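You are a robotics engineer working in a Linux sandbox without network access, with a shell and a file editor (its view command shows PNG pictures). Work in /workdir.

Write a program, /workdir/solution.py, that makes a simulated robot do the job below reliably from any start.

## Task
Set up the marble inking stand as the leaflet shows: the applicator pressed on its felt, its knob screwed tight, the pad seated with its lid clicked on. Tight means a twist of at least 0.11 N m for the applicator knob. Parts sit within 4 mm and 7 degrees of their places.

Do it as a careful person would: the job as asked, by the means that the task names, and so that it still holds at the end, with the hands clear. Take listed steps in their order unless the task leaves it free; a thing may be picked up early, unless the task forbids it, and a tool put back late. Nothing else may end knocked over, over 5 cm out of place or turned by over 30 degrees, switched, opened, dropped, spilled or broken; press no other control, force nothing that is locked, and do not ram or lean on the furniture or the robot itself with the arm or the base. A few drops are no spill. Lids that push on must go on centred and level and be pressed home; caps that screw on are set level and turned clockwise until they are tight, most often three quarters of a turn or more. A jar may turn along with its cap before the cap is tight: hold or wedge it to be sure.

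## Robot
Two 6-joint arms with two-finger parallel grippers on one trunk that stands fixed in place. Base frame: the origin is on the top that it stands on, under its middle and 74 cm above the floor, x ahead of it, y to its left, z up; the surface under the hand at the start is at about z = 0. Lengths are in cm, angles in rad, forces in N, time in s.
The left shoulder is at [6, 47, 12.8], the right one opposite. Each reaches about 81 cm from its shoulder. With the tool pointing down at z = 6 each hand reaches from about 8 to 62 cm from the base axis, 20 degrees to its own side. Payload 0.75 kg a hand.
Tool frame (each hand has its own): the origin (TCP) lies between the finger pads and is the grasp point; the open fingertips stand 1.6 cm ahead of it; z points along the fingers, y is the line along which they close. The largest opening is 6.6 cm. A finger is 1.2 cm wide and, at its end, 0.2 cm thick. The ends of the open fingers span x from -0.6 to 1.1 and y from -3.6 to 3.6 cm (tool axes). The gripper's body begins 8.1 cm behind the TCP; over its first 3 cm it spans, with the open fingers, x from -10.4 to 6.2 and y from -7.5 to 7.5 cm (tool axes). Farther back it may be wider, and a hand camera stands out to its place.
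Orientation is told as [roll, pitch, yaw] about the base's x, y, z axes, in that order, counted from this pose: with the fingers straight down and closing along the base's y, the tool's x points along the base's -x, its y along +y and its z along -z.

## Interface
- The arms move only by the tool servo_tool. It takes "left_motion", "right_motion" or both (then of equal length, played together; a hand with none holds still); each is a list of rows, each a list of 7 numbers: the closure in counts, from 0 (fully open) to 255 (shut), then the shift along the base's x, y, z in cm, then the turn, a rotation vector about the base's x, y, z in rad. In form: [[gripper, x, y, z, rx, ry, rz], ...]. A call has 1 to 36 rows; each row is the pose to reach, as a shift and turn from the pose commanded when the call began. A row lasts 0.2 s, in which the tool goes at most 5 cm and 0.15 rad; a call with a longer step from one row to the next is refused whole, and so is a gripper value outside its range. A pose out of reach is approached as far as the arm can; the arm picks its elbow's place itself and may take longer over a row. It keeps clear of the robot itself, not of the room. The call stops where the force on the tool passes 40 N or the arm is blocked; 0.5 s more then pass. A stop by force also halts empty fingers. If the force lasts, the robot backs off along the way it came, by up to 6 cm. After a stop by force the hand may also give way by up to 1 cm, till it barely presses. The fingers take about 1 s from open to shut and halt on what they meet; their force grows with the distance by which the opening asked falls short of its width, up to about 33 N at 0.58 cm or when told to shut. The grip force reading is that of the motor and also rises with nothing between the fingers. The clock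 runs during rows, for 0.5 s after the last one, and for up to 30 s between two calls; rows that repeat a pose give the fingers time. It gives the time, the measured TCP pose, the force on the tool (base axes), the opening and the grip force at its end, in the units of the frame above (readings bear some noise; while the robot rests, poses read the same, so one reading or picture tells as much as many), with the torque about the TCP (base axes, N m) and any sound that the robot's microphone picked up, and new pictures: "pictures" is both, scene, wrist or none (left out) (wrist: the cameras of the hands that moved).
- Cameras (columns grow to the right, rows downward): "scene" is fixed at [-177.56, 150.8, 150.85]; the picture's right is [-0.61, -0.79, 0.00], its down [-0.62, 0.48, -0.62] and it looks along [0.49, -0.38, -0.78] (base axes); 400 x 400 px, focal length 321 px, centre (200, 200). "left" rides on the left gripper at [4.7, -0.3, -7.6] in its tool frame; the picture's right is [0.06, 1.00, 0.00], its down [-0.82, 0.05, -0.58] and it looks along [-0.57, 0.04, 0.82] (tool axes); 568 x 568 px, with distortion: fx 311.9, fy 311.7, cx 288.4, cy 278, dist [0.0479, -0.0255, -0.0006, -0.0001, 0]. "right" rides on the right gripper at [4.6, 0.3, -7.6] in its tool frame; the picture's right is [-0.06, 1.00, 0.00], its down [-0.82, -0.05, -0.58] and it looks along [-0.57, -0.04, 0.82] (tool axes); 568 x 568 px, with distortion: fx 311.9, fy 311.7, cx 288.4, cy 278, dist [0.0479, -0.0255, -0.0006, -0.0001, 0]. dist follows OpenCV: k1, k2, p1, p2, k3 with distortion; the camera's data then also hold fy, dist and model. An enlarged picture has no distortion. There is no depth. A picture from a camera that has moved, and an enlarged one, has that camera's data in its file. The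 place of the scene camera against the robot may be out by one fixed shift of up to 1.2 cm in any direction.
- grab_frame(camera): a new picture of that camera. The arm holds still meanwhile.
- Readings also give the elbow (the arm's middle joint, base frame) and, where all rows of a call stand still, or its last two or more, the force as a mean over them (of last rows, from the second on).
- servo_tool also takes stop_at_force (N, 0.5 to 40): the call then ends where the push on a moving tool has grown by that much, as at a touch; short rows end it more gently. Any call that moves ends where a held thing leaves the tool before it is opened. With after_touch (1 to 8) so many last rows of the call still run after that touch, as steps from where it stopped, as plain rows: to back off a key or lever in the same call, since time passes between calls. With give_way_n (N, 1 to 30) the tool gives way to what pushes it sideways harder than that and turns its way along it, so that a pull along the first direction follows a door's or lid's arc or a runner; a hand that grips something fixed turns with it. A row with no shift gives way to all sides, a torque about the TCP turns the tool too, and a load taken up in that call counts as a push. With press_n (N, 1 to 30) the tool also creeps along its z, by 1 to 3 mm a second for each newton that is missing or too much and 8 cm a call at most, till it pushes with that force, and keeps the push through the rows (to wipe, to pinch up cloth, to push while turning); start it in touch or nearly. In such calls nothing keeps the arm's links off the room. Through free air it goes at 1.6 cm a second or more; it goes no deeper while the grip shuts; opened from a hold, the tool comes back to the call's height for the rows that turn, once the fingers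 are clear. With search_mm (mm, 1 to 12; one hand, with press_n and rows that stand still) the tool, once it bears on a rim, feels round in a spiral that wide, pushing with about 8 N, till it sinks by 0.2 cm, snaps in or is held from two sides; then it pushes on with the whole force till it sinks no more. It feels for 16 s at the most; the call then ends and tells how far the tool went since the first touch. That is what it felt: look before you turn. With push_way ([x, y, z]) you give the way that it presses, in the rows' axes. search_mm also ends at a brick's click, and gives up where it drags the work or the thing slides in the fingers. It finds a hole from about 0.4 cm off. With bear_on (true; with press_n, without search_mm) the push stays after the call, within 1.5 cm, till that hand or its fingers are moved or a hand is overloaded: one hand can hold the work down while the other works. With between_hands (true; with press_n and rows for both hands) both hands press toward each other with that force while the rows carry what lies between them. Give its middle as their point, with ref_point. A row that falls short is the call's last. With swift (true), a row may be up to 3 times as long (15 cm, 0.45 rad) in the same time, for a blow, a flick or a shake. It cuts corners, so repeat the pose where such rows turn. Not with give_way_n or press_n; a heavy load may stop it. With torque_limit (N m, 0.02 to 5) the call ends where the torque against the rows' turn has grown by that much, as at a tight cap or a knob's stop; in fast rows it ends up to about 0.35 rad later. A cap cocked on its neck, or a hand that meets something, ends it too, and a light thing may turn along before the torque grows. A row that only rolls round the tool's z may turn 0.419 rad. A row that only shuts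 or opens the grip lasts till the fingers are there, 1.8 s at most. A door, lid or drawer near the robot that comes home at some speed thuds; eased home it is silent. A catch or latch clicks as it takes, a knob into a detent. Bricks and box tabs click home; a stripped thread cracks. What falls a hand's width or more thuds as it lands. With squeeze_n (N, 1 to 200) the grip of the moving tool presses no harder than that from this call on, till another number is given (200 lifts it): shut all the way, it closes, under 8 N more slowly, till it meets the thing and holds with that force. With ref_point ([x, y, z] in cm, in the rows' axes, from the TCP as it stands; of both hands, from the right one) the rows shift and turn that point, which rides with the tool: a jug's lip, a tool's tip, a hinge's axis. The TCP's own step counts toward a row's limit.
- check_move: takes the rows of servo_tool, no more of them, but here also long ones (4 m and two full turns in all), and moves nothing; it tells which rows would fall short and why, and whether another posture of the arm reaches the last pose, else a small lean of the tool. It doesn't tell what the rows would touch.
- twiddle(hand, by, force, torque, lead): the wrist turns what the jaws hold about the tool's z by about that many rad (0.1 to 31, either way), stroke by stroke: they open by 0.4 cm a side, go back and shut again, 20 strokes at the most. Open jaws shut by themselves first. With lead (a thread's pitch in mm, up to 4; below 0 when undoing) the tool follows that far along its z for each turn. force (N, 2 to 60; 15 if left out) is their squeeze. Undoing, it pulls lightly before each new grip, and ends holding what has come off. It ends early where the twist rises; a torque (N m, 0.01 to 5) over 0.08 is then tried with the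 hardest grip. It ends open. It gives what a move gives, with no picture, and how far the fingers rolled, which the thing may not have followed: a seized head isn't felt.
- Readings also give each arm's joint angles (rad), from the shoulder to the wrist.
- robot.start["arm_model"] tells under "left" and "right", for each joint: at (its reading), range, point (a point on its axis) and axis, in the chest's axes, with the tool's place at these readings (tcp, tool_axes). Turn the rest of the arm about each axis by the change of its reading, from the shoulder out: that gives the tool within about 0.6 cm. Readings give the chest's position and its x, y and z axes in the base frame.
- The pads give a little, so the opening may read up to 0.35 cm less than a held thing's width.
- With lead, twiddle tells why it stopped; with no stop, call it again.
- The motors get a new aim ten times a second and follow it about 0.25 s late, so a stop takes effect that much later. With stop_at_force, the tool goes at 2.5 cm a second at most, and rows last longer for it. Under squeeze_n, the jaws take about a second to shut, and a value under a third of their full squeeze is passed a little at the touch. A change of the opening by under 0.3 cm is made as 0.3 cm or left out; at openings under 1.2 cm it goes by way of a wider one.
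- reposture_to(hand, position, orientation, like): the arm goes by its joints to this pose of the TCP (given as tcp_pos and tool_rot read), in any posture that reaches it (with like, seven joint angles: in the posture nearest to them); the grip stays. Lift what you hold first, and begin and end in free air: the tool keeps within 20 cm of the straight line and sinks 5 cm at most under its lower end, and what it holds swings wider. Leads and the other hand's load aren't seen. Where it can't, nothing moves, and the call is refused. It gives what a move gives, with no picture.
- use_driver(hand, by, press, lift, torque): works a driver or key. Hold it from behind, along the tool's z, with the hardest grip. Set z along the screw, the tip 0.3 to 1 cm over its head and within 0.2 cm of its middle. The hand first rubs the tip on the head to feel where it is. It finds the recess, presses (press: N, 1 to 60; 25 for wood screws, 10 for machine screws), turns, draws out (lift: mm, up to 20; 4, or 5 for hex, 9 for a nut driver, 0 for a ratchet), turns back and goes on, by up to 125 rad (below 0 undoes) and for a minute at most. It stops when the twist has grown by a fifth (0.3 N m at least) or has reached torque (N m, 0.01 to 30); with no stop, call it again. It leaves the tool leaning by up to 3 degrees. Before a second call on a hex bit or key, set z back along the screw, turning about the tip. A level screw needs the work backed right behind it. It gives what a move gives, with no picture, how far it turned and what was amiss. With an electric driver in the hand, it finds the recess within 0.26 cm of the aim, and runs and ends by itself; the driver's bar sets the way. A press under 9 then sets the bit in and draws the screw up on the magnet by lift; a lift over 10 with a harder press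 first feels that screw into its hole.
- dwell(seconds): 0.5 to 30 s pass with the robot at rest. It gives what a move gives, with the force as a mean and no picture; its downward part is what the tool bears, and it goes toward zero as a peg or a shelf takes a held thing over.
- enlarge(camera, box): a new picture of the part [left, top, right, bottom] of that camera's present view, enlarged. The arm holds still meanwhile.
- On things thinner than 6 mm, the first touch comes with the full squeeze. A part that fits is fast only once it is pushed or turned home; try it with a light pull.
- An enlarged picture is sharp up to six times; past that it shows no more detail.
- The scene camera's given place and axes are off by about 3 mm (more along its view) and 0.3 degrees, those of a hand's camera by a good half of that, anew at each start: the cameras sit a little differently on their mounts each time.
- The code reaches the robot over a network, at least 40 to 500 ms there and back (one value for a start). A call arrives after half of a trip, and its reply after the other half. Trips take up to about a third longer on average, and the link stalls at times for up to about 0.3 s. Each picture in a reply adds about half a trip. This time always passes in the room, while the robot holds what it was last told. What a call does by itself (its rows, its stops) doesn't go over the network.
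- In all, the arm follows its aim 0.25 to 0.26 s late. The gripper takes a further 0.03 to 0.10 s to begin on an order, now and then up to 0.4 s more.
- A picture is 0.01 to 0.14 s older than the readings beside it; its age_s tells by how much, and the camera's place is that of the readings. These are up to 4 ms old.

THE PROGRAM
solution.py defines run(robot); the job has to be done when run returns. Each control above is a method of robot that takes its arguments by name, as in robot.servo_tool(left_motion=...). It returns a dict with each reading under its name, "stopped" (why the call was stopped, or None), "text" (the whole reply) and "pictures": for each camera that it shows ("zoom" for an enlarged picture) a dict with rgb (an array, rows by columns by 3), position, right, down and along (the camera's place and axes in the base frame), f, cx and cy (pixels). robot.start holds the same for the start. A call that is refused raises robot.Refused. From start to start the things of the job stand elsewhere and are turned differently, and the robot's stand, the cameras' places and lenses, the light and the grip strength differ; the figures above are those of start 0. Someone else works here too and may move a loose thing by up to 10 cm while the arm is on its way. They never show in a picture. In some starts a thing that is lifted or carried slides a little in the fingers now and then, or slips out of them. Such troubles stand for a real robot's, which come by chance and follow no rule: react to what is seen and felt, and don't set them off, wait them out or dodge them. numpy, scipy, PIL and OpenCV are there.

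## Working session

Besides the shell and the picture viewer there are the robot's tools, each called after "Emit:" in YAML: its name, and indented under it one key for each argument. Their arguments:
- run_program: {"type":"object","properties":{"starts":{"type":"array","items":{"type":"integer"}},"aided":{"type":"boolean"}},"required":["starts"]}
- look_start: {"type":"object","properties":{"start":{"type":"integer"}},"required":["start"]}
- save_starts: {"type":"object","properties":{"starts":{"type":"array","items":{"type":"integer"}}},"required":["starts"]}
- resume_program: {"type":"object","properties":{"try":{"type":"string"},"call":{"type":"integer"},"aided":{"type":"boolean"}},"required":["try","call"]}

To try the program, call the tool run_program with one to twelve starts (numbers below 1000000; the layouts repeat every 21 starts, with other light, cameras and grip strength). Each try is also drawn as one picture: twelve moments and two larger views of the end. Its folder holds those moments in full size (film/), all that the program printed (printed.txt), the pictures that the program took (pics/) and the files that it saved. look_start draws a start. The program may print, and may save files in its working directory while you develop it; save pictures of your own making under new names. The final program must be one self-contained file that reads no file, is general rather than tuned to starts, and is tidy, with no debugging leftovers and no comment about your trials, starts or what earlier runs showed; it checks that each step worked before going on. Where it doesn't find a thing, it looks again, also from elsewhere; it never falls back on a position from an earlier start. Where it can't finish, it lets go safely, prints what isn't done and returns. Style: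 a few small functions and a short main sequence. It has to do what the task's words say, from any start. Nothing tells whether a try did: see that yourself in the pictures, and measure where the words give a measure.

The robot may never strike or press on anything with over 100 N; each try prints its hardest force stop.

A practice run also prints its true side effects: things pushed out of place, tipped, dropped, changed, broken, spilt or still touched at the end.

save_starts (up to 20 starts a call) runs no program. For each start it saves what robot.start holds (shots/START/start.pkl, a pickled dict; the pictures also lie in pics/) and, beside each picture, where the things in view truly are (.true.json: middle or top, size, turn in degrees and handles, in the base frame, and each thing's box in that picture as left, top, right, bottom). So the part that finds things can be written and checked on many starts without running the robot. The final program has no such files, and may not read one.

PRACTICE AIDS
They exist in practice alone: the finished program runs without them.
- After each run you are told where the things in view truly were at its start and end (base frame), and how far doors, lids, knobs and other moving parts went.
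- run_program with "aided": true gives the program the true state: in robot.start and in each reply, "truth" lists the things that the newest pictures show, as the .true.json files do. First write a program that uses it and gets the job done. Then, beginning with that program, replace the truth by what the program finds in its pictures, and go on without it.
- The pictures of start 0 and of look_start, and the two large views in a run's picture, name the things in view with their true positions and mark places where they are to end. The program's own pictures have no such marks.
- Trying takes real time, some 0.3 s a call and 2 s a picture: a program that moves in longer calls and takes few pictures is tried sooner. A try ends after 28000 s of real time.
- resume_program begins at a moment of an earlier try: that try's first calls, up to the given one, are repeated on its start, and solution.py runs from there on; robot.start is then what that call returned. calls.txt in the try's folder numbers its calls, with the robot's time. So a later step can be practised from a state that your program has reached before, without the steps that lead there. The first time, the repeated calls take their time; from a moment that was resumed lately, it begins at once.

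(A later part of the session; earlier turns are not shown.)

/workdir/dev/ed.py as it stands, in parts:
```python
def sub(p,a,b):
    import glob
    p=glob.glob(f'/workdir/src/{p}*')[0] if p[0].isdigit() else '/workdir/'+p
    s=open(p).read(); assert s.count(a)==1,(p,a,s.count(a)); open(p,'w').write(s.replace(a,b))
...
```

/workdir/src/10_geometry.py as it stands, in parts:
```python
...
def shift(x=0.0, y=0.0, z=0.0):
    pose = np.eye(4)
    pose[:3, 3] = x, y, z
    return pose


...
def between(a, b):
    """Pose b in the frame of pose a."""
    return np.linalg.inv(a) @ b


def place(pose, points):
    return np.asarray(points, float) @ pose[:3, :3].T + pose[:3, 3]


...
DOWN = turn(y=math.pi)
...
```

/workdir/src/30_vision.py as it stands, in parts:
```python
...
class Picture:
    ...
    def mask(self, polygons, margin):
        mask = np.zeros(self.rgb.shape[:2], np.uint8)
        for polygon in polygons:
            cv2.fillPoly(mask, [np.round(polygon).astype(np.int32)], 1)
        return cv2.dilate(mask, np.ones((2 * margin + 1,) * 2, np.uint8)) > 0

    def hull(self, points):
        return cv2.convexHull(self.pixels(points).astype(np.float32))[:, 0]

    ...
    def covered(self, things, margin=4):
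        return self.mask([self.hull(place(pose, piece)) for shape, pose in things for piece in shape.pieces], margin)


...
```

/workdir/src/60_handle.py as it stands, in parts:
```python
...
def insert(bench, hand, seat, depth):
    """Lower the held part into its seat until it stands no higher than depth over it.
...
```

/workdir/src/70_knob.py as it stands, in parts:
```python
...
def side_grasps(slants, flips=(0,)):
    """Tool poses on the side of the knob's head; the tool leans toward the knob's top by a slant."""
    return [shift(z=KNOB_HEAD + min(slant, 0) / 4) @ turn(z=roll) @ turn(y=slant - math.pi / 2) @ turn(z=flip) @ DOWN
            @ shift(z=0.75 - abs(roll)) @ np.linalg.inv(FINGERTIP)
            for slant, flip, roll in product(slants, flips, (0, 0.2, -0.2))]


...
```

```bash
cd /workdir && cat src/70_knob.py src/80_job.py; cat dev/build.py; cat dev/hooks.py | head -120
```

```text
# ---------------------------------------------------------------- the knob

SPINS = [turn(z=angle) for angle in np.arange(24) * math.pi / 12]
THREAD, PITCH = 0.65, 0.1
TIGHT, ROLL_FRICTION = 0.16, 0.04
END_GRASPS = [shift(z=KNOB_TOP / 2) @ turn(z=pitch) @ turn(y=-math.pi / 2) @ turn(z=flip * math.pi) @ DOWN
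              @ shift(z=0.4) @ np.linalg.inv(FINGERTIP) for pitch in (0, 0.25, -0.25, 0.5, -0.5) for flip in (0.5, -0.5)]


def side_grasps(slants, flips=(0,)):
    """Tool poses on the side of the knob's head; the tool leans toward the knob's top by a slant."""
    return [shift(z=KNOB_HEAD + min(slant, 0) / 4) @ turn(z=roll) @ turn(y=slant - math.pi / 2) @ turn(z=flip) @ DOWN
            @ shift(z=0.75 - abs(roll)) @ np.linalg.inv(FINGERTIP)
            for slant, flip, roll in product(slants, flips, (0, 0.2, -0.2))]


def top_grasp(spin=0.0):
    return shift(z=HANDLING[KNOB].tips + FINGERTIP[2, 3]) @ turn(z=spin) @ DOWN


def set_down(bench, hand, goal):
    """Put the held knob down at a pose in the stand's frame."""
    carry(bench, hand, shift(z=SWOOP + 1.5) @ tool_at(hand, goal) @ shift(z=-7))
    for back, cm in ((7, 0.8), (3, 0.4), (0, 0.3)):
        if back != 3:
            check_hold(hand, 0.2)
        hand.swoop(shift(z=1.2) @ tool_at(hand, goal) @ shift(z=-back))
        miss = miss_of(bench, hand, goal, cm)
    hand.move(shift(z=-(goal[:3, :3] @ miss[:3])[2] - 0.1) @ hand.aim, step=0.4)
    hand.release()
    bench.known[KNOB] = hand.stand @ goal


def turn_knob_up(bench, hand, pose):
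    """Stand the knob up in the empty large pocket; if it lies awkwardly or is on its head, first lay it there."""
    floor, steep = HANDLING[PAD].seat, side_grasps((0.7, 0.6, 0.8))

    def is_steep(grasp):
        return any(grasp is option for option in steep)

    def goals(grasp):
        return [floor @ spin @ (np.eye(4) if is_steep(grasp) else ON_ITS_SIDE) for spin in SPINS]

    def goal_merit(goal, grasp):
        next_grasp = 0 if is_steep(grasp) else suitability(bench, hand, hand.stand @ goal @ steep[0])
        return suitability(bench, hand, hand.stand @ goal @ grasp) + next_grasp

    if pose[2, 2] < -0.8:
        grasps = side_grasps((-0.6, -0.8), (0, math.pi))
        grasp = bench.rank(grasps, lambda option: max(goal_merit(goal, option) for goal in goals(option))
                           + max(grasp_merit(bench, hand, KNOB, pose @ spin, option) for spin in SPINS))[0]
        spin = bench.rank(SPINS, lambda option: grasp_merit(bench, hand, KNOB, pose @ option, grasp))[0]
        seize(bench, hand, KNOB, pose @ spin, [grasp])
    else:
        grasps = steep + side_grasps((0, 0.2, 0.4, -0.2, -0.4), (0, math.pi)) + END_GRASPS
        seize(bench, hand, KNOB, pose, grasps, lambda grasp: 4.5 * is_steep(grasp))
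    lift(hand)
    set_down(bench, hand, bench.rank(goals(hand.grasp), lambda goal: goal_merit(goal, hand.grasp))[0])


def stand_knob_up(bench, hand, shape):
    """Leave the knob standing upright, and give its pose."""
    bench.seated.pop(shape, None)
    for turns_left in (3, 2, 1, 0):
        pose = locate(bench, hand, shape)
        if lean(pose) < 0.6:
            if over_stand(hand, shape, pose):
                bench.seated[shape] = between(hand.stand, pose)
            return pose
        if turns_left:
            turn_knob_up(bench, hand, pose)
    raise Trouble("the knob does not stand up")


def rolled(hand, tool, spin):
    """The tool pose with the wrist rolled to an angle."""
    return tool @ turn(z=spin - joints_for(hand.side, tool)[5])


def free_roll(hand):
    """First and last angle of the longest stretch over which the wrist has room to roll over the stud."""
    tool = hand.stand @ HANDLING[KNOB].seat @ top_grasp()
    spins = np.arange(-2.8, 2.85, 0.1)
    rooms = np.array([min(clearance(hand.side, rolled(hand, tool, spin)), 32 - reach_ahead(rolled(hand, tool, spin)))
                      for spin in spins])
    free = groupby(zip(spins, rooms >= min(1, np.percentile(rooms, 70))), key=lambda pair: pair[1])
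    stretch = max((list(group) for ok, group in free if ok), key=len)
    return stretch[0][0], stretch[-1][0]


def steady_twist(hand):
    readings = [hand.twist]
    for _ in range(4):
        hand.follow([hand.aim])
        readings.append(hand.twist)
    return np.mean(readings)


def tighten(hand, friction):
    """Turn on in small steps until the twist is well over what counts as tight; tells whether it got there."""
    for _ in range(14):
        twist = steady_twist(hand) - friction
        if twist > TIGHT:
            break
        hand.follow([hand.aim @ turn(z=0.04)])
    return twist > 0.85 * TIGHT


def regrip(hand, pose, roll):
    """Take the knob on the stud anew: centred, and no lower than its head, or the fingers would prise the block up."""
    tool = rolled(hand, hand.stand @ pose @ shift(z=0.3) @ top_grasp(), roll)
    for _ in range(5):
        hand.swoop(tool, hand.stand[:3, 2])
        miss = between(tool, hand.pose)[:3, 3]
        if np.linalg.norm(miss[:2]) < 0.13 and abs(miss[2]) < 0.25:
            break
    hand.pinch(KNOB.size[1])


def screw(bench, hand):
    """Turn the knob that stands on the stud, stroke by stroke, until it is tight."""
    seat, (first, last) = HANDLING[KNOB].seat, free_roll(hand)
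    frictions, height = [ROLL_FRICTION], between(seat, bench.seated[KNOB])[2, 3]
    while height > -3 * PITCH:
        pose, stroke = shift(z=max(0, height)) @ seat, max(last - 0.6 - first, (last - first) / 2)
        if hand.holds:
            stroke = min(stroke, 2)
        else:
            hand.travel(shift(z=SWOOP) @ rolled(hand, hand.stand @ pose @ top_grasp(), first), 0)
            if len(frictions) == 1:
                track_stand(bench, hand, hand.look(), 0.8)
            regrip(hand, pose, first)
        bench.seated[KNOB] = pose
        hand.follow([shift(z=-0.04 * angle) @ hand.aim @ turn(z=angle)
                     for angle in np.linspace(0, stroke, math.ceil(stroke / 0.14) + 1)[1:]], torque_limit=0.1)
        friction = np.median(frictions)
        if (hand.reading["stopped"] or hand.twist - friction > 0.08) and tighten(hand, friction):
            return
        frictions.append(hand.twist)
        height -= PITCH * stroke / (2 * math.pi)
        hand.grip(KNOB.size[1] + 1.7)
    raise Trouble("the knob does not get tight")


def stud_is_bare(bench, hand):
    """Whether the steel stud shows on the seated block."""
    seat = HANDLING[KNOB].seat
    picture = look_over(bench, hand, (hand.stand @ seat)[:3, 3], np.arange(8) * math.pi / 4, 14)
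    track_stand(bench, hand, picture)
    colours = picture.inside(place(hand.stand @ seat, turned((0.6, 0.2), (0.6, 1.05))))
    return not colours.size or np.percentile(colours @ STEEL, 90) > 0.2


def put_knob_on(bench, hand):
    """Set the upright knob on the stud, with the wrist rolled back for the first stroke."""
    seat, pose = HANDLING[KNOB].seat, stand_knob_up(bench, hand, KNOB)
    bench.seated.pop(KNOB, None)
    upright = hand.stand @ shift(*between(hand.stand, pose)[:3, 3])
    seize(bench, hand, KNOB, upright, [top_grasp(k * math.pi / 4) for k in range(8)])
    lift(hand)
    start = between(hand.stand, rolled(hand, tool_at(hand, seat), free_roll(hand)[0]) @ hand.held)
    insert(bench, hand, seat @ shift(z=THREAD) @ turn(z=heading(start)), 0.16)
    hand.load = None


def fit_knob(bench, hand, shape):
    """Put the knob on the block and screw it tight; after trouble, first see what still sits where."""
    seat = HANDLING[shape].seat
    if bench.troubles and seat_taken(bench, hand, bench.view, BLOCK) is None:
        fit_flat(bench, hand, BLOCK_UNDER_KNOB)
    if not bench.troubles or stud_is_bare(bench, hand):
        put_knob_on(bench, hand)
    if shape not in bench.seated or not np.allclose(bench.seated[shape][:2], seat[:2]):
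        bench.seated[shape] = seat @ shift(z=THREAD)
    bench.known[shape] = hand.stand @ seat
    screw(bench, hand)
    hand.release()
    bench.seated[shape] = seat
    inspect(bench, hand, BLOCK)


# ---------------------------------------------------------------- the job

STEPS = [(FELT, fit_flat, "the felt laid in the small pocket"),
         (KNOB, stand_knob_up, "the knob stood up ready"),
         (BLOCK, fit_flat, "the applicator pressed on its felt"),
         (KNOB, fit_knob, "the knob screwed tight"),
         (PAD, fit_flat, "the pad seated in the large pocket"),
         (LID, fit_flat, "the lid clicked on")]
ATTEMPTS = 8


def let_go(bench, hand):
    """After trouble: put back what the hand still holds, or note where it was lost, and draw the hand back."""
    hand.ease_off()
    if hand.load and hand.holds:
        tool = bench.known[hand.load] @ np.linalg.inv(hand.held)
        carry(bench, hand, shift(z=SWOOP + 2) @ tool)
        for height in (3, 2, 1, 0.2):
            if hand.push < 2 * TOUCH:
                hand.move(shift(z=height) @ tool)
    elif hand.load:
        bench.known[hand.load] = shift(*hand.pose[:2, 3], 1) @ turn(z=heading(hand.pose))
    hand.release()


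def nearer_first(bench, shape):
    """The hands, the one first that has to stretch less for a part and its seat; the knob's seat counts more."""
    points = np.array([bench.known[shape][:2, 3], (bench.known[STAND] @ HANDLING[shape].seat)[:2, 3]])
    extra = [0, 4 * (shape is KNOB)]
    return sorted(bench.hands, key=lambda hand: max(np.linalg.norm(points - shoulder(hand.side)[:2], axis=1) + extra))


def persist(robot, bench, shape, step):
    """Do one step with the nearer hand, trying again after trouble; tells whether it got done."""
    lost = not bench.known
    for bench.troubles in range(ATTEMPTS):
        try:
            for hand in bench.hands:
                if hand.closure:
                    let_go(bench, hand)
            if lost:
                survey(bench)
            hand, other = nearer_first(bench, shape)
            if not np.allclose(other.aim, other.rest, atol=0.01):
                other.travel(other.rest)
            if hand.stand is None or bench.troubles:
                study_stand(bench, hand)
            step(bench, hand, shape)
            return True
        except (Trouble, robot.Refused) as trouble:
            print(f"{shape.name}: {trouble}")
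            lost = isinstance(trouble, Lost) or not bench.known
    return False


def run(robot):
    bench, undone = Bench(robot), list(STEPS)
    while undone and persist(robot, bench, *undone[0][:2]):
        undone.pop(0)
    for hand in bench.hands:
        with suppress(Trouble, robot.Refused):
            if hand.closure:
                let_go(bench, hand)
        with suppress(Trouble, robot.Refused):
            if hand.closure:
                hand.release()
            hand.travel(hand.rest)
    print("Not done: " + ", ".join(text for *_, text in undone) if undone else "The inking stand is set up.")
"""build.py [final | dev | inject SALT part[:rows]... | path/to/experiment.py]"""
import sys, glob
mode = sys.argv[1] if len(sys.argv) > 1 else 'dev'
text = ''.join(open(f).read() for f in sorted(glob.glob('/workdir/src/*.py')))
if mode.endswith('.py'): text += '\n\n' + open(mode).read()
if mode != 'final': text += open('/workdir/dev/hooks.py').read()
if mode == 'inject':
    tops = {a.split(':')[0]: int((a + ':70').split(':')[1]) for a in sys.argv[3:]}
    text += f'\nSALT, TOPS = {sys.argv[2]}, {tops}\n' + open('/workdir/dev/inject.py').read()
if mode == 'fault': text += f'\nFAULTS = {sys.argv[2:]}\n' + open('/workdir/dev/inject2.py').read()
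compile(text, 'solution.py', 'exec')
open('/workdir/solution.py', 'w').write(text)


# ---------------------------------------------------------------- DEV HOOKS
import pickle, traceback, builtins, time
np.set_printoptions(precision=2, suppress=True, linewidth=200)
LOG, EVENTS, OUT, T0, WATCHDOG = [], [], open("out.txt", "w"), time.time(), 1500
def say(*a): builtins.print(f"[{len(LOG)}]", *a, file=OUT, flush=True)
def print(*a): say("PRINT", *a); builtins.print(f"[{len(LOG)}]", *[str(x)[:150] for x in a])
class Spy:
    def __init__(s, robot): s.robot, s.start, s.Refused, s.n = robot, robot.start, robot.Refused, 0; s.last_truth = []; s.t = s.slow = 0
    def __getattr__(s, name):
        def call(**kw):
            if time.time() - T0 > WATCHDOG: raise KeyboardInterrupt("watchdog")
            t = time.time(); r = getattr(s.robot, name)(**kw); s.n += 1; wall = time.time() - t
            if wall > 15 and wall > 10 * (r.get("t", 0) - s.t): say("  SLOW", name, round(wall)); s.slow += 1
            s.t = r.get("t", s.t)
            if s.slow >= 3: raise KeyboardInterrupt("slow simulator")
            if "out of reach" in r.get("text", ""): say("  REACH", r["text"][r["text"].index("out of reach"):][50:150].split("\n")[0])
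            if r.get('pictures') and 'truth' in r: s.last_truth = r['truth']
            LOG.append({"wall": wall, "call": name, "n": s.n, "args": kw, **{k: v for k, v in r.items() if k != "pictures"}})
            if r.get('heard') or r.get('stopped'): say("  HEARD", r.get('heard'), "STOP", r.get('stopped'))
            return r
        return call
def _truth(hand, shape):
    for t in hand.robot.last_truth:
        if shape.name == t["name"].split()[-1]: return t
def _rel(hand, shape):
    t, s = _truth(hand, shape), _truth(hand, STAND)
    if not t or not s: return None
    p = (turn(z=-math.radians(s['yaw']))[:3, :3] @ (np.array(t['centre']) - [*s['centre'][:2], 0]))
    p[2] -= t['size'][2] / 2
    return np.r_[(p - HANDLING[shape].seat[:3, 3]) * 10, (t['yaw'] - s['yaw'] + 90) % 180 - 90, t['tilt']]
MM = np.array([10, 10, 10, 57.3, 57.3, 57.3])
def f1(a): return None if a is None else np.round(a, 1)
_look = Hand.look
def _spy_look(self):
    p = _look(self); p.n = self.robot.n
    LOG[-1].update(pic=dict(jpg=cv2.imencode('.jpg', p.rgb, [cv2.IMWRITE_JPEG_QUALITY, 97, cv2.IMWRITE_JPEG_SAMPLING_FACTOR, cv2.IMWRITE_JPEG_SAMPLING_FACTOR_444])[1], lens=p.lens, tool=p.tool, camera=p.camera, table=p.table, width=self.width), fits=[], side=self.name,
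                   by=traceback.extract_stack(limit=3)[1].name, load=self.load and self.load.name, held=self.held)
    p.entry = LOG[-1]; self.last_picture = p
    return p
Hand.look = _spy_look
def _log_fit(fn, label):
    def wrapped(picture, shape, guess, spread, *a, **k):
        r = f = fn(picture, shape, guess, spread, *a, **k)
        if label == "find": f = best_fit(r)
        by = traceback.extract_stack(limit=2)[0].name
        if hasattr(picture, "entry") and shape.name != "fingers" and by not in ("refit", "find", "<listcomp>"):
            picture.entry["fits"].append((shape.name, guess, spread, f.pose, f.support, f.shown, by, [(s.name, p) for s, p in a[0]] if a and label != 'find' else []))
            if by == "seize": say("   take", shape.name, "moved", f1(as_step(between(guess, f.pose)) * MM), f"su {f.support:.2f}/{f.shown:.2f}", "at", f1(between(picture.tool, f.pose)[:3, 3] * 10))
            if by == "locate": say("  locate", shape.name, spread, f1(middle(shape, f.pose)), "lean", round(math.degrees(lean(f.pose))), f"su {f.support:.2f}/{f.shown:.2f}", [(t['centre'], t['tilt']) for t in picture.entry.get('truth', []) if t['name'].split()[-1] == shape.name])
        return r
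    return wrapped
fit, refit, find = _log_fit(fit, 'fit'), _log_fit(refit, 'refit'), _log_fit(find, 'find')
def _last(hand, name):
    return max((f for f in hand.last_picture.entry['fits'] if f[0] == name), key=lambda f: f[4] * f[5], default=None)
def _wrap(name):
    def deco(after):
        fn = globals()[name]
        def wrapped(*a, **k):
            r = None
            try:
                r = fn(*a, **k); return r
            finally:
                try: after(r, *a, **k)
                except Exception as e: say("hook", name, repr(e))
        globals()[name] = wrapped
    return deco
@_wrap('miss_of')
def _(r, bench, hand, goal, cm=0):
    s = _last(hand, 'stand'); shape = hand.load; by = traceback.extract_stack(limit=3)[0].name
    est = as_step(between(hand.stand @ HANDLING[shape].seat, hand.last_picture.tool @ hand.held)) * MM
    tr = _rel(hand, shape)
    EVENTS.append(dict(kind=by, n=len(LOG), shape=shape.name, est=est, truth=tr, tool=between(hand.stand, hand.last_picture.tool), support=s[4]))
    say("  ", by, f1(None if r is None else r * MM), f"st {s[4]:.2f}/{s[5]:.2f}", "est", f1(est[:3]), "true", f1(tr), "Fz", hand.push)
@_wrap('check_hold')
def _(r, hand, cm):
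    s = _last(hand, hand.load.name); d = as_step(between(s[1], s[3])) * MM
    if cm > 0.25 or abs(d[:3]).max() > 1 or abs(d[3:]).max() > 2 or s[4] < 0.7: say("   hold", hand.load.name, f1(d), f"su {s[4]:.2f}/{s[5]:.2f}", "w", hand.width, "tips", f1(between(hand.held, FINGERTIP)[:3, 3] * 10))
@_wrap('study_stand')
def _(r, bench, hand):
    s = _last(hand, 'stand'); say("stand", hand.name, hand.stand is not None and f1(as_step(hand.stand)), s and f"{s[4]:.2f}/{s[5]:.2f}")
@_wrap('seat_taken')
def _(r, bench, hand, picture, shape):
    s = max((f for f in picture.entry['fits'] if f[0] == shape.name), key=lambda f: f[4])
    est = as_step(between(hand.stand @ HANDLING[shape].seat, s[3])) * MM
    tr = _rel(hand, shape)
    EVENTS.append(dict(kind='inspect', n=len(LOG), shape=shape.name, est=est, truth=tr, tool=between(hand.stand, picture.tool), support=s[4]))
    say("INSPECT", shape.name, r is not None, f1(est[:3]), "tilt", round(math.degrees(lean(between(hand.stand, s[3]))), 1), f"su {s[4]:.2f}/{s[5]:.2f}", "true", f1(tr))
@_wrap('press')
def _(r, bench, hand, shape):
    if HANDLING[shape].press: say("  press", hand.reading[hand.name + "_wrist_force"], hand.sounds)
@_wrap('seize')
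def _(r, bench, hand, shape, *a):
    say("  seize", shape.name, hand.name, "lean", round(math.degrees(lean(hand.pose @ DOWN))), "w", hand.width, "Fz", hand.push, hand.load and f1(between(hand.held, FINGERTIP)[:3, 3] * 10))
@_wrap('locate')
def _(r, bench, hand, shape):
    t = _truth(hand, shape)
    say("  LOCATED", shape.name, r is not None and (f1(middle(shape, r)), round(math.degrees(lean(r)))), t and (t['centre'], t['tilt']))
@_wrap('steady_twist')
def _(r, hand): say("   twist", round(r, 3), "q7", round(joints_for(hand.side, hand.pose)[5], 2))
@_wrap('survey')
def _(r, bench): say("survey", {s.name: f1(p[:2, 3]).tolist() for s, p in bench.known.items()})
_follow = Hand.follow
def _spy_follow(self, poses, **options):
    room = min(clearance(self.side, p) for p in poses)
    if room < 0.3: say("   ROOM", round(room, 1), traceback.extract_stack(limit=4)[0].name, traceback.extract_stack(limit=4)[1].name)
    _follow(self, poses, **options)
    if 'torque_limit' in options: say("   stroke", len(poses), "Mz", round(self.twist, 2), "Fz", self.push, "w", self.width, "at", f1(between(self.stand @ HANDLING[KNOB].seat, self.pose)[:3, 3] * 10))
Hand.follow = _spy_follow
_run = run
def run(robot):
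    t0 = time.time()
    try:
        _run(Spy(robot))
    except BaseException:
        say(traceback.format_exc()); builtins.print(traceback.format_exc()[-300:])
    finally:
        say("real time", round(time.time() - t0), "cpu", round(time.process_time()), "robot", LOG and next((e["t"] for e in LOG[::-1] if "t" in e), 0))
        pickle.dump(LOG, open("log.pkl", "wb")); pickle.dump(EVENTS, open("events.pkl", "wb"))
```

```bash
cd /workdir && ls runs | tail -12; grep -H "STOP [^N]" runs/041*/out.txt | cut -c1-220 | grep -v torque | head -20; cat dev/inject2.py; sed -n 1,40p dev/show.py
```

```text
040_start16
040_start17
040_start18
040_start4
040_start5
040_start7
041_start16
041_start17
041_start19
041_start4
041_start5
041_start7
runs/041_start16/out.txt:[87]   HEARD None STOP stopped in row 12 (left hand): the force on the tool passed its limit at 44 N (the readings are from after the stop); the commanded pose is now the measured one
runs/041_start16/out.txt:[299]   HEARD None STOP stopped in row 5 (right hand): the force on the tool passed its limit at 48 N (the readings are from after the stop); the commanded pose is now the measured one
runs/041_start17/out.txt:[71]   HEARD None STOP stopped in row 13 (left hand): the force on the tool passed its limit at 40 N (the readings are from after the stop); the commanded pose is now the measured one
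runs/041_start17/out.txt:[116]   HEARD None STOP stopped in row 3 (left hand): the force on the tool passed its limit at 58 N (the readings are from after the stop); the commanded pose is now the measured one
runs/041_start17/out.txt:[154]   HEARD None STOP stopped in row 13 (left hand): the force on the tool passed its limit at 63 N (the readings are from after the stop); the commanded pose is now the measured one
runs/041_start17/out.txt:[194]   HEARD None STOP stopped in row 5 (left hand): the force on the tool passed its limit at 47 N (the readings are from after the stop); the commanded pose is now the measured one
runs/041_start17/out.txt:[392]   HEARD None STOP stopped in row 4 (left hand): the force on the tool passed its limit at 40 N (the readings are from after the stop); the commanded pose is now the measured one
runs/041_start5/out.txt:[69]   HEARD None STOP stopped in row 5 (left hand): the force on the tool passed its limit at 47 N (the readings are from after the stop); the commanded pose is now the measured one
runs/041_start7/out.txt:[333]   HEARD None STOP stopped in row 7 (right hand): the force on the tool passed its limit at 43 N (the readings are from after the stop); the commanded pose is now the measured one


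# ---------------------------------------------------------------- DEV: knob on its head, then block lifted by the knob
DONE = set()
_turn_knob_up = turn_knob_up
def turn_knob_up(bench, hand, pose):
    if "head" in DONE or "head" not in FAULTS: return _turn_knob_up(bench, hand, pose)
    r = np.random.default_rng(int(hand.robot.start["pictures"]["scene"]["rgb"].sum()))
    if max(grasp_merit(bench, hand, KNOB, pose, g) for g in side_grasps((-0.8, -0.7), (0, math.pi))) < 0: DONE.add("head"); return _turn_knob_up(bench, hand, pose)
    seize(bench, hand, KNOB, pose, side_grasps((-0.8, -0.7), (0, math.pi))); lift(hand)
    spots = [HANDLING[PAD].seat @ shift(r.uniform(-2, 2), r.uniform(-1, 1))] if r.random() < 0.5 else [shift(x, y * 7.5) for x in r.uniform(-6, 6, 2) for y in (-1, 1)]
    set_down(bench, hand, bench.rank([s @ spin @ ON_ITS_HEAD for s in spots for spin in SPINS], lambda g: suitability(bench, hand, tool_at(hand, g)))[0])
    DONE.add("head"); raise Trouble("injected: on its head")
_miss_of = miss_of
def miss_of(bench, hand, goal, cm=0.3):
    m = _miss_of(bench, hand, goal, cm)
    if "jam" in FAULTS and "jam" not in DONE and hand.load is KNOB and traceback.extract_stack(limit=2)[0].name == "insert" and m[2] < 0.16:
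        DONE.add("jam"); hand.move(shift(z=-0.1) @ hand.aim @ turn(z=1.5)); hand.move(shift(z=3) @ hand.aim); say("JAMMED"); m[2] = 0.3
    return m
WATCHDOG = 1300
"""show.py RUN [n ...]: montage of logged pictures with the last fit of each shape drawn in"""
import sys; sys.path.insert(0,'/workdir/dev')
from dv import *
SH={s.name:s for s in NAMES.values()}
def P(e):
    d=e['pic']; p=Picture.__new__(Picture); p.rgb,p.lens,p.tool,p.camera,p.table=(d['rgb'] if 'rgb' in d else cv2.imdecode(d['jpg'],1)),d['lens'],d['tool'],d['camera'],d['table']
    p.smooth=cv2.GaussianBlur(p.rgb.astype(np.float32),(0,0),0.7)+20; p.log=np.log(p.smooth)
    p.border=np.ones(p.rgb.shape[:2],bool); p.border[3:-3,3:-3]=False
    p.hidden=p.border|p.mask([p.finger_outline(d['width'],s) for s in (-1,1)],4); return p
def entries(run): return [e for e in load(run) if 'pic' in e]
def best(e):
    B={}
    for name,g,sp,pose,su,sh,by,*_ in e['fits']:
        if name not in B or su*sh>B[name][1]*B[name][2]: B[name]=(pose,su,sh)
    return B
if __name__=='__main__':
    E=entries(sys.argv[1]); a=sys.argv[2:]
    opt=dict(x.split('=') for x in a if '=' in x); ns=[x for x in a if '=' not in x]
    if not ns: print([(e['n'],''.join(k[0:2] for k in best(e))) for e in E]); sys.exit()
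    want=[n for x in ns for n in (range(int(x.split('-')[0]),int(x.split('-')[1])+1) if '-' in x else [int(x)])]
    size=int(opt.get('size',430)); crop=tuple(map(float,opt['crop'].split(','))) if 'crop' in opt else (284,284,284)
    ims=[]
    for e in E:
        if e['n'] not in want: continue
        B=best(e) if 'raw' not in opt else {}
        ims.append(label(overlay(P(e),[(SH[k],v[0]) for k,v in B.items()],crop=crop,size=size),f"{e['n']} "+' '.join(f'{k} {v[1]:.2f}' for k,v in B.items())))
    mont(ims,'/tmp/m.png',int(opt.get('cols',1300//size)))
```

```bash
cd /workdir && awk -F'[][]' '$2>=55 && $2<=120' runs/041_start17/out.txt | cut -c1-150 | head -50; echo; awk -F'[][]' '$2>=70 && $2<=92' runs/041_start16/out.txt | cut -c1-150; echo; awk -F'[][]' '$2>=270 && $2<=302' runs/041_start16/out.txt | cut -c1-150; ls runs/041_start17/ runs/041_start17/film
```

```text
[56]    take knob moved [ 0.4 -0.9  0.6 -0.2  1.3 -0. ] su 0.85/1.00 at [24.4 -2.3 -0.6]
[58]    take knob moved [-0.4  0.2 -0.1 -0.   0.3 -0. ] su 0.77/1.00 at [23.3 -0.8 -1.2]
[60]   seize knob left lean 37 w 2.65 Fz 4.4 [ 7.9  0.2 30.8]
[62]    hold knob [ 0.4 -0.  -0.2  0.  -1.7 -0. ] su 0.86/0.64 w 2.65 tips [ 8.5  0.  30.8]
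[67]    miss_of [-46.5   1.1 -55.5   1.4   2.1  -0.4] st 0.90/0.87 est [  38.1 -108.6   56. ] true [  39.5 -107.1   17.5   37.   178. ] Fz 2.3
[67]    ROOM 0.3 turn_knob_up set_down
[69]    miss_of [-22.2   1.  -30.7  -0.1  -0.    0.3] st 0.93/0.63 est [ 55.2 -91.4  31.2] true [ 57.  -91.2  -7.5  36.  180. ] Fz 3.5
[70]    hold knob [-0.8 -0.4 -1.6  0.1  1.6  0. ] su 0.91/0.64 w 2.65 tips [ 8.4  0.4 33.1]
[70]    ROOM -1.0 turn_knob_up set_down
[71]   HEARD None STOP stopped in row 13 (left hand): the force on the tool passed its limit at 40 N (the readings are from after the stop); the comma
[71] PRINT knob: the left arm was stopped: stopped in row 13 (left hand): the force on the tool passed its limit at 40 N (the readings are from after 
[71]    ROOM -1.2 let_go ease_off
[72]    ROOM -1.1 let_go carry
[84] stand left [18.1 -1.7 -0.2  0.  -0.  -2.1] 1.00/0.97
[87]   locate knob 4 [19.9 26.6  2.1] lean 87 su 0.86/1.00 [([20.1, 27.4, 2.1], 77)]
[87]   LOCATED knob (array([19.9, 26.6,  2.1]), 87) ([20.1, 27.4, 2.1], 77)
[92]    take knob moved [ 5.3 -3.7 -4.8  1.6 -6.1 -0. ] su 0.93/1.00 at [36.9 -7.4 72.5]
[95]    take knob moved [ 1.5 -1.4  0.7  0.4 -2.2  0. ] su 0.76/1.00 at [27.8 -2.4 31.5]
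[97]    take knob moved [ 0.4 -0.4  0.7  0.2 -0.8 -0. ] su 0.76/1.00 at [23.9 -1.8  1.4]
[99]    take knob moved [-0.1 -0.2 -0.2  0.2  0.   0. ] su 0.76/1.00 at [25.5 -1.5  0.9]
[101]    take knob moved [ 0.2  0.5  0.4 -0.1 -0.4  0. ] su 0.77/1.00 at [24.   0.6  1.1]
[103]   seize knob left lean 54 w 2.65 Fz 0.6 [ 5.1 -0.6 27.7]
[105]    hold knob [-0.6  0.  -0.8  0.3  0.4 -0. ] su 0.98/0.65 w 2.65 tips [ 5.2  1.1 28.5]
[110]    miss_of [-44.2  -7.6 -56.2   0.9   2.1  -0.4] st 0.89/0.78 est [ -37.2 -109.5   56.7] true [ -35.6 -108.9   17.5   51.   178. ] Fz 2.2
[110]    ROOM 0.1 turn_knob_up set_down
[112]    miss_of [-22.6  -1.5 -30.5  -0.2  -0.1   0.2] st 0.88/0.65 est [-21.1 -93.8  31. ] true [-19.9 -94.1  -7.5  50.  180. ] Fz 2.8
[113]    hold knob [-0.3 -0.3 -1.2  0.3  0.9  0. ] su 0.81/0.65 w 2.65 tips [ 4.9  1.5 30.3]
[113]    ROOM 0.1 turn_knob_up set_down
[115]    miss_of [  0.8   1.6 -15.9  -0.3   0.3   0.1] st 0.87/0.63 est [ -6.6 -75.1  16.4] true [ -5.4 -75.3 -23.5  50.  179. ] Fz 21.8
[115]    ROOM -0.7 turn_knob_up set_down
[116]   HEARD None STOP stopped in row 3 (left hand): the force on the tool passed its limit at 58 N (the readings are from after the stop); the comma
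[116] PRINT knob: the left arm was stopped: stopped in row 3 (left hand): the force on the tool passed its limit at 58 N (the readings are from after 
[117]    ROOM 0.1 let_go carry

[74] PRINT knob: injected: on its head
[78] stand left [21.5 -2.1  0.2 -0.   0.   0.7] 0.99/0.88
[80]   locate knob 4 [21.   6.9  1.9] lean 171 su 0.80/1.00 [([21.6, 7.9, 1.9], 180)]
[80]   LOCATED knob (array([21. ,  6.9,  1.9]), 171) ([21.6, 7.9, 1.9], 180)
[85]    take knob moved [-11.8  -8.2   9.5  -1.5   7.7   0. ] su 0.84/1.00 at [14.  -2.3 63.3]
[86]    ROOM -0.1 wrapped seize
[87]   HEARD None STOP stopped in row 12 (left hand): the force on the tool passed its limit at 44 N (the readings are from after the stop); the comma
[87]   seize knob left lean 56 w 4.79 Fz 0.9 None
[87] PRINT knob: the left arm was stopped: stopped in row 12 (left hand): the force on the tool passed its limit at 44 N (the readings are from after 

[270] JAMMED
[270] PRINT knob: the knob would not go in
[280] stand right [21.8 -0.6  0.1  0.   0.   0.7] 0.93/0.92
[280] INSPECT block False [1.  1.1 4. ] tilt 0.3 su 0.64/0.62 true [81.4  5.3 -0.5 11.  13. ]
[280] INSPECT block False [1.  1.1 4. ] tilt 0.3 su 0.64/0.62 true [81.4  5.3 -0.5 11.  13. ]
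[282]   locate block 4 [0. 0. 0.] lean 0 su 0.00/0.00 [([24.5, 1.7, 3.2], 13)]
[282]   locate block 13 [27.7  3.9  1.6] lean 37 su 0.64/1.00 [([24.5, 1.7, 3.2], 13)]
[282]   locate block 13 [24.   1.9  2.1] lean 10 su 0.77/1.00 [([24.5, 1.7, 3.2], 13)]
[284]   locate block 4 [23.8  2.1  2.6] lean 24 su 0.73/1.00 [([24.5, 1.7, 3.2], 13)]
[284]   locate block 13 [26.7  4.1 -1.7] lean 22 su 0.40/1.00 [([24.5, 1.7, 3.2], 13)]
[284]   locate block 13 [25.   0.3 -1.1] lean 13 su 0.78/1.00 [([24.5, 1.7, 3.2], 13)]
[284]   LOCATED block (array([25. ,  0.3, -1.1]), 13) ([24.5, 1.7, 3.2], 13)
[289]    take block moved [13.  -4.  -9.7  2.1 -0.5  1.4] su 0.56/1.00 at [19.4  4.9 86.2]
[292]    take block moved [-2.3  3.3  0.   3.2 -2.5 -0.4] su 0.61/1.00 at [-3.3 -0.6 82.8]
[294]    take block moved [-8.7 20.7  7.6  2.3  0.2  3.8] su 0.68/1.00 at [-12.9 -12.5  67. ]
[296]    take block moved [ 13.3   4.1 -12.4  -0.    0.5  -5.2] su 0.57/1.00 at [14.  -3.1 66.5]
[298]    take block moved [-7.4  1.7  0.6  3.4  0.6 -0.6] su 0.62/1.00 at [-10.    0.7  66. ]
[299]   HEARD None STOP stopped in row 5 (right hand): the force on the tool passed its limit at 48 N (the readings are from after the stop); the comm
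[299]   seize block right lean 3 w 5.59 Fz -1.1 None
[299] PRINT knob: the right arm was stopped: stopped in row 5 (right hand): the force on the tool passed its limit at 48 N (the readings are from afte
runs/041_start17/:
calls.txt
events.pkl
film
film.png
log.pkl
out.txt
pics
printed.txt
solution.py

runs/041_start17/film:
00_0s.png
01_56s.png
02_110s.png
03_161s.png
04_268s.png
05_424s.png
06_659s.png
07_862s.png
08_1067s.png
09_1250s.png
10_1540s.png
11_1886s.png
```

```bash
cd /workdir && cat dev/ed.py && python3 - <<'E'
import sys; sys.path.insert(0,'dev')
from ed import *
sub('30', '''        return self.mask([self.hull(place(pose, piece)) for shape, pose in things for piece in shape.pieces], margin)''',
'''        clouds = [place(pose, piece) for shape, pose in things for piece in shape.pieces + shape.veils]
        return self.mask([self.hull(cloud) for cloud in clouds], margin)''')
sub('70', '''        grasps = side_grasps((-0.6, -0.8), (0, math.pi))
''', '''        grasps = side_grasps((-0.8, -0.9), (0, math.pi))
        pose = hand.stand @ shift(*between(hand.stand, pose)[:3, 3]) @ DOWN
''')
E
python3 dev/build.py dev && (time python3 dev/fake.py 0 4 7 | tail -5); cat dev/summ.py
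```

```text
def sub(p,a,b):
    import glob
    p=glob.glob(f'/workdir/src/{p}*')[0] if p[0].isdigit() else '/workdir/'+p
    s=open(p).read(); assert s.count(a)==1,(p,a,s.count(a)); open(p,'w').write(s.replace(a,b))
def between_marks(p,a,b,new):
    import glob
    p=glob.glob(f'/workdir/src/{p}*')[0] if p[0].isdigit() else '/workdir/'+p
    s=open(p).read(); i=s.index(a); j=s.index(b,i+1) if b else len(s); open(p,'w').write(s[:i]+new+s[j:])
0 195 2460 st 9 fL0 kL14 kL28 bL9 kR0 pR0 lR0 H 5/7 6/14 5/7 4/7 6/11 {} {} []
4 192 2329 st 9 fL0 kL32 kL28 bL0 kR0 pR0 lR0 H 5/7 6/14 5/7 5/7 5/8 {} {} []
7 188 2226 st 13 fL0 kL34 bL0 kR0 pR0 lR9 H 5/7 6/11 5/7 5/7 5/8 {} {} []
"""summ.py RUNPREFIX: one line per run"""
import sys,glob,re
for d in sorted(glob.glob(f'/workdir/runs/{sys.argv[1]}*')):
    L=open(d+'/out.txt').read().split('\n'); n=0; out=[]; tw=[]; fz=0; sus=[]
    for l in L:
        if ' line_up ' in l: n+=1
        if ' insert ' in l: out.append(f'{n}'); n=0
        if 'INSPECT' in l:
            if n: out.append(f'{n}'); n=0
            out.append(l.split()[2][0]+('' if 'True' in l else '!')+re.search(r'su (\S+)/',l)[1][1:])
        if ' twist ' in l: tw.append(l.split()[2])
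        if ' stroke ' in l: fz=max(fz,abs(float(re.search(r'Fz (\S+)',l)[1])))
        if ' seize ' in l: sus.append(l.split()[2][0]+l.split()[3][0].upper()+l.split()[5]+('' if float(l.split()[9])<6 else f'(F{l.split()[9]})'))
    print(d.split('/')[-1],' '.join(out),'|',' '.join(sus),'| tw',tw[-2:],'strokes',sum(' stroke ' in l for l in L),'Fz',fz,'room',min([float(l.split()[2]) for l in L if 'ROOM' in l],default=''),'REACH'*any('REACH' in l for l in L),[l for l in L if 'real time' in l][0].split('] ')[1])
real	0m9.465s
user	0m9.569s
sys	0m0.056s
```

Emit:
run_program:
  starts: [109,110,112,121,122,123,124,105]
  aided: true

```text
start 109: the program ran to its end; ended at 670 s after 290 calls; force stops 0; side effects: none; picture: runs/042_start109/film.png
truly, at the start (base frame, cm): marble inking stand middle [19.7, 0.9, 1.1], turned 19.0 degrees; applicator block middle [20.6, 23.5, 2.3], turned -117.0 degrees; small solvent pad middle [13.1, -25.6, 2.0], turned 65.0 degrees; solvent pad lid middle [20.9, -14.5, 1.1], turned -31.0 degrees; inking leaflet middle [47.3, 8.5, 13.3], turned -72.0 degrees; applicator parts board middle [11.8, 23.8, 0.8], turned -70.0 degrees; solvent pad board middle [12.5, -26.7, 0.4], turned -97.0 degrees; blank tag carton middle [67.0, 48.0, 3.0], turned -98.0 degrees
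truly, at the end (base frame, cm): marble inking stand middle [19.7, 0.8, 1.1], turned 20.0 degrees; applicator block middle [15.3, -0.8, 3.2], turned -162.0 degrees; applicator knob middle [15.3, -0.8, 5.7], turned -102.0 degrees; solvent pad lid middle [23.2, 2.0, 3.5], turned 20.0 degrees; solvent pad board middle [12.5, -26.7, 0.4], turned -97.0 degrees; applicator parts board middle [11.8, 23.8, 0.8], turned -70.0 degrees; inking leaflet middle [47.3, 8.5, 13.3], turned -72.0 degrees
[290] The inking stand is set up.

start 110: the program ran to its end; ended at 794 s after 379 calls; force stops 0; side effects: none; picture: runs/042_start110/film.png
truly, at the start (base frame, cm): marble inking stand middle [22.1, -2.0, 1.1], turned 158.0 degrees; applicator block middle [22.8, 31.4, 1.9], turned -44.0 degrees; small solvent pad middle [5.4, -14.9, 1.7], turned -62.0 degrees; solvent pad lid middle [21.9, -16.4, 1.4], turned 150.0 degrees; craft foil roll middle [68.0, -53.0, 7.5], turned 90.0 degrees; inking leaflet middle [48.2, -12.8, 13.3], turned -80.0 degrees; applicator parts board middle [11.7, 26.6, 0.8], turned -79.0 degrees; solvent pad board middle [13.5, -24.4, 0.4], turned -110.0 degrees
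truly, at the end (base frame, cm): marble inking stand middle [22.1, -1.9, 1.1], turned 158.0 degrees; white blending felt middle [26.6, -3.7, 1.6], turned 156.0 degrees; applicator block middle [26.4, -3.6, 3.2], turned 156.0 degrees; small solvent pad middle [18.7, -0.5, 2.6], turned -22.0 degrees; applicator knob middle [26.4, -3.6, 5.7], turned -79.0 degrees; solvent pad lid middle [18.7, -0.5, 3.5], turned -22.0 degrees; solvent pad board middle [13.4, -24.4, 0.4], turned -110.0 degrees; applicator parts board middle [11.7, 26.6, 0.8], turned -79.0 degrees; inking leaflet middle [48.2, -12.8, 13.3], turned -80.0 degrees
[303] pad: the pad does not sit in its place
[379] The inking stand is set up.

start 112: the program ran to its end; ended at 740 s after 333 calls; force stops 0; side effects: none; picture: runs/042_start112/film.png
truly, at the start (base frame, cm): marble inking stand middle [17.5, -3.1, 1.1], turned -19.0 degrees; applicator block middle [26.7, 14.5, 1.5], turned -61.0 degrees; small solvent pad middle [19.1, -16.5, 2.0], turned -138.0 degrees; solvent pad lid middle [28.5, -25.0, 1.4], turned -152.0 degrees; craft foil roll middle [68.0, -53.0, 7.5], turned 90.0 degrees; applicator parts board middle [15.0, 26.5, 0.8], turned -90.0 degrees; solvent pad board middle [18.9, -23.7, 0.4], turned -97.0 degrees; inking leaflet middle [45.7, 0.5, 13.3], turned -86.0 degrees
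truly, at the end (base frame, cm): marble inking stand middle [17.5, -2.5, 1.1], turned -21.0 degrees; white blending felt middle [13.1, -0.7, 1.6], turned -23.0 degrees; applicator block middle [13.1, -0.8, 3.2], turned -23.0 degrees; small solvent pad middle [20.9, -3.7, 2.6], turned -21.0 degrees; applicator knob middle [13.1, -0.8, 5.7], turned 90.0 degrees; solvent pad lid middle [20.9, -3.7, 3.5], turned -21.0 degrees; solvent pad board middle [18.9, -23.7, 0.4], turned -97.0 degrees; applicator parts board middle [14.8, 26.8, 0.8], turned -90.0 degrees; inking leaflet middle [45.7, 0.5, 13.3], turned -86.0 degrees
[333] The inking stand is set up.

start 121: the program ran to its end; ended at 808 s after 370 calls; force stops 0; side effects: none; picture: runs/042_start121/film.png
truly, at the start (base frame, cm): marble inking stand middle [22.3, -1.0, 1.1], turned 42.0 degrees; applicator block middle [12.4, 13.9, 2.0], turned 121.0 degrees; small solvent pad middle [2.4, -28.2, 1.2], turned -9.0 degrees; solvent pad lid middle [27.0, -19.0, 1.5], turned 28.0 degrees; inking leaflet middle [48.4, -4.6, 13.3], turned -79.0 degrees; solvent pad board middle [18.4, -23.9, 0.4], turned -96.0 degrees; applicator parts board middle [10.5, 25.9, 0.8], turned -96.0 degrees; blank tag carton middle [67.0, 48.0, 3.0], turned -98.0 degrees
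truly, at the end (base frame, cm): marble inking stand middle [22.3, -0.9, 1.1], turned 42.0 degrees; applicator block middle [18.7, -4.1, 3.2], turned -138.0 degrees; applicator knob middle [18.7, -4.1, 5.7], turned 10.0 degrees; solvent pad lid middle [25.0, 1.6, 3.5], turned 42.0 degrees; solvent pad board middle [18.4, -23.9, 0.4], turned -96.0 degrees; applicator parts board middle [10.5, 25.9, 0.8], turned -96.0 degrees; inking leaflet middle [48.4, -4.6, 13.3], turned -79.0 degrees
[283] pad: the right arm was stopped: stopped in row 31 (right hand): the held thing left the tool; the commanded pose is now the measured one
[370] The inking stand is set up.

start 122: the program ran to its end; ended at 846 s after 331 calls; force stops 0; side effects: none; picture: runs/042_start122/film.png
truly, at the start (base frame, cm): marble inking stand middle [18.3, -0.7, 1.1], turned -120.0 degrees; applicator block middle [4.2, 13.2, 1.5], turned -72.0 degrees; small solvent pad middle [3.9, -19.1, 1.7], turned 17.0 degrees; inking leaflet middle [47.2, -2.7, 13.3], turned -76.0 degrees; applicator parts board middle [15.0, 26.5, 0.8], turned -90.0 degrees; solvent pad board middle [14.4, -23.6, 0.4], turned -97.0 degrees; blank tag carton middle [67.0, 48.0, 3.0], turned -98.0 degrees
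truly, at the end (base frame, cm): marble inking stand middle [18.1, -0.5, 1.1], turned -119.0 degrees; white blending felt middle [20.2, 3.6, 1.6], turned -120.0 degrees; applicator block middle [20.3, 3.6, 3.2], turned 59.0 degrees; applicator knob middle [20.3, 3.6, 5.7], turned -143.0 degrees; solvent pad lid middle [16.2, -3.6, 3.5], turned -119.0 degrees; applicator parts board middle [15.0, 26.5, 0.8], turned -90.0 degrees; solvent pad board middle [14.4, -23.6, 0.4], turned -97.0 degrees; inking leaflet middle [47.2, -2.7, 13.3], turned -76.0 degrees; album front cover middle [31.8, -28.5, -21.1], turned -90.0 degrees; blue album tag middle [31.8, 26.5, -21.3], turned -90.0 degrees
[331] The inking stand is set up.

start 123: the program ran to its end; ended at 736 s after 344 calls; force stops 0; side effects: none; picture: runs/042_start123/film.png
truly, at the start (base frame, cm): marble inking stand middle [18.8, 0.0, 1.1], turned 41.0 degrees; applicator block middle [1.5, 26.0, 1.5], turned 71.0 degrees; small solvent pad middle [10.6, -19.6, 2.0], turned 18.0 degrees; applicator knob middle [15.5, 35.8, 2.2], turned 48.0 degrees; solvent pad lid middle [28.1, -15.6, 0.7], turned 131.0 degrees; inking leaflet middle [47.2, 2.2, 13.3], turned -92.0 degrees; solvent pad board middle [17.8, -24.8, 0.4], turned -62.0 degrees; applicator parts board middle [18.7, 26.4, 0.8], turned -92.0 degrees
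truly, at the end (base frame, cm): marble inking stand middle [18.6, 0.5, 1.1], turned 40.0 degrees; applicator block middle [14.9, -2.5, 3.2], turned -142.0 degrees; applicator knob middle [14.9, -2.5, 5.7], turned -113.0 degrees; solvent pad lid middle [21.3, 2.9, 3.5], turned -140.0 degrees; applicator parts board middle [18.7, 26.4, 0.8], turned -92.0 degrees; solvent pad board middle [17.8, -24.8, 0.4], turned -62.0 degrees; inking leaflet middle [47.2, 2.2, 13.3], turned -92.0 degrees
[270] pad: the pad has moved
[344] The inking stand is set up.

start 124: the program ran to its end; ended at 812 s after 326 calls; force stops 0; side effects: none; picture: runs/042_start124/film.png
truly, at the start (base frame, cm): marble inking stand middle [21.8, 2.6, 1.1], turned -115.0 degrees; applicator block middle [4.1, 13.4, 1.9], turned -58.0 degrees; small solvent pad middle [27.2, -13.6, 1.2], turned -119.0 degrees; craft foil roll middle [68.0, -53.0, 7.5], turned 90.0 degrees; applicator parts board middle [13.5, 25.6, 0.8], turned -89.0 degrees; inking leaflet middle [47.0, 10.5, 13.3], turned -95.0 degrees; solvent pad board middle [15.2, -24.9, 0.4], turned -120.0 degrees
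truly, at the end (base frame, cm): marble inking stand middle [21.8, 2.6, 1.1], turned -115.0 degrees; applicator block middle [23.7, 6.8, 3.2], turned 63.0 degrees; applicator knob middle [23.7, 6.8, 5.7], turned -46.0 degrees; solvent pad lid middle [20.2, -0.8, 3.5], turned -115.0 degrees; solvent pad board middle [15.2, -24.9, 0.4], turned -120.0 degrees; applicator parts board middle [13.5, 25.6, 0.8], turned -89.0 degrees; inking leaflet middle [47.0, 10.5, 13.3], turned -95.0 degrees
[326] The inking stand is set up.

start 105: the program ran to its end; ended at 794 s after 328 calls; force stops 0; side effects: none; picture: runs/042_start105/film.png
truly, at the start (base frame, cm): marble inking stand middle [20.6, 0.4, 1.1], turned 18.0 degrees; applicator block middle [27.2, 25.8, 2.3], turned -1.0 degrees; applicator knob middle [19.6, 34.4, 2.2], turned 159.0 degrees; solvent pad lid middle [1.1, -17.6, 0.7], turned -177.0 degrees; craft foil roll middle [68.0, -53.0, 7.5], turned 90.0 degrees; applicator parts board middle [20.0, 24.1, 0.8], turned -76.0 degrees; solvent pad board middle [17.3, -23.3, 0.4], turned -76.0 degrees
truly, at the end (base frame, cm): marble inking stand middle [20.6, 0.4, 1.1], turned 18.0 degrees; applicator block middle [16.1, -1.1, 3.2], turned 16.0 degrees; applicator knob middle [16.1, -1.1, 5.7], turned -38.0 degrees; solvent pad lid middle [24.1, 1.5, 3.5], turned -162.0 degrees; applicator parts board middle [20.0, 24.2, 0.8], turned -76.0 degrees; solvent pad board middle [17.3, -23.3, 0.4], turned -76.0 degrees; inking leaflet middle [48.8, 6.3, 13.3], turned -76.0 degrees
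[49] knob: the knob has moved
[57] knob: the knob is not to be found
[328] The inking stand is set up.
```

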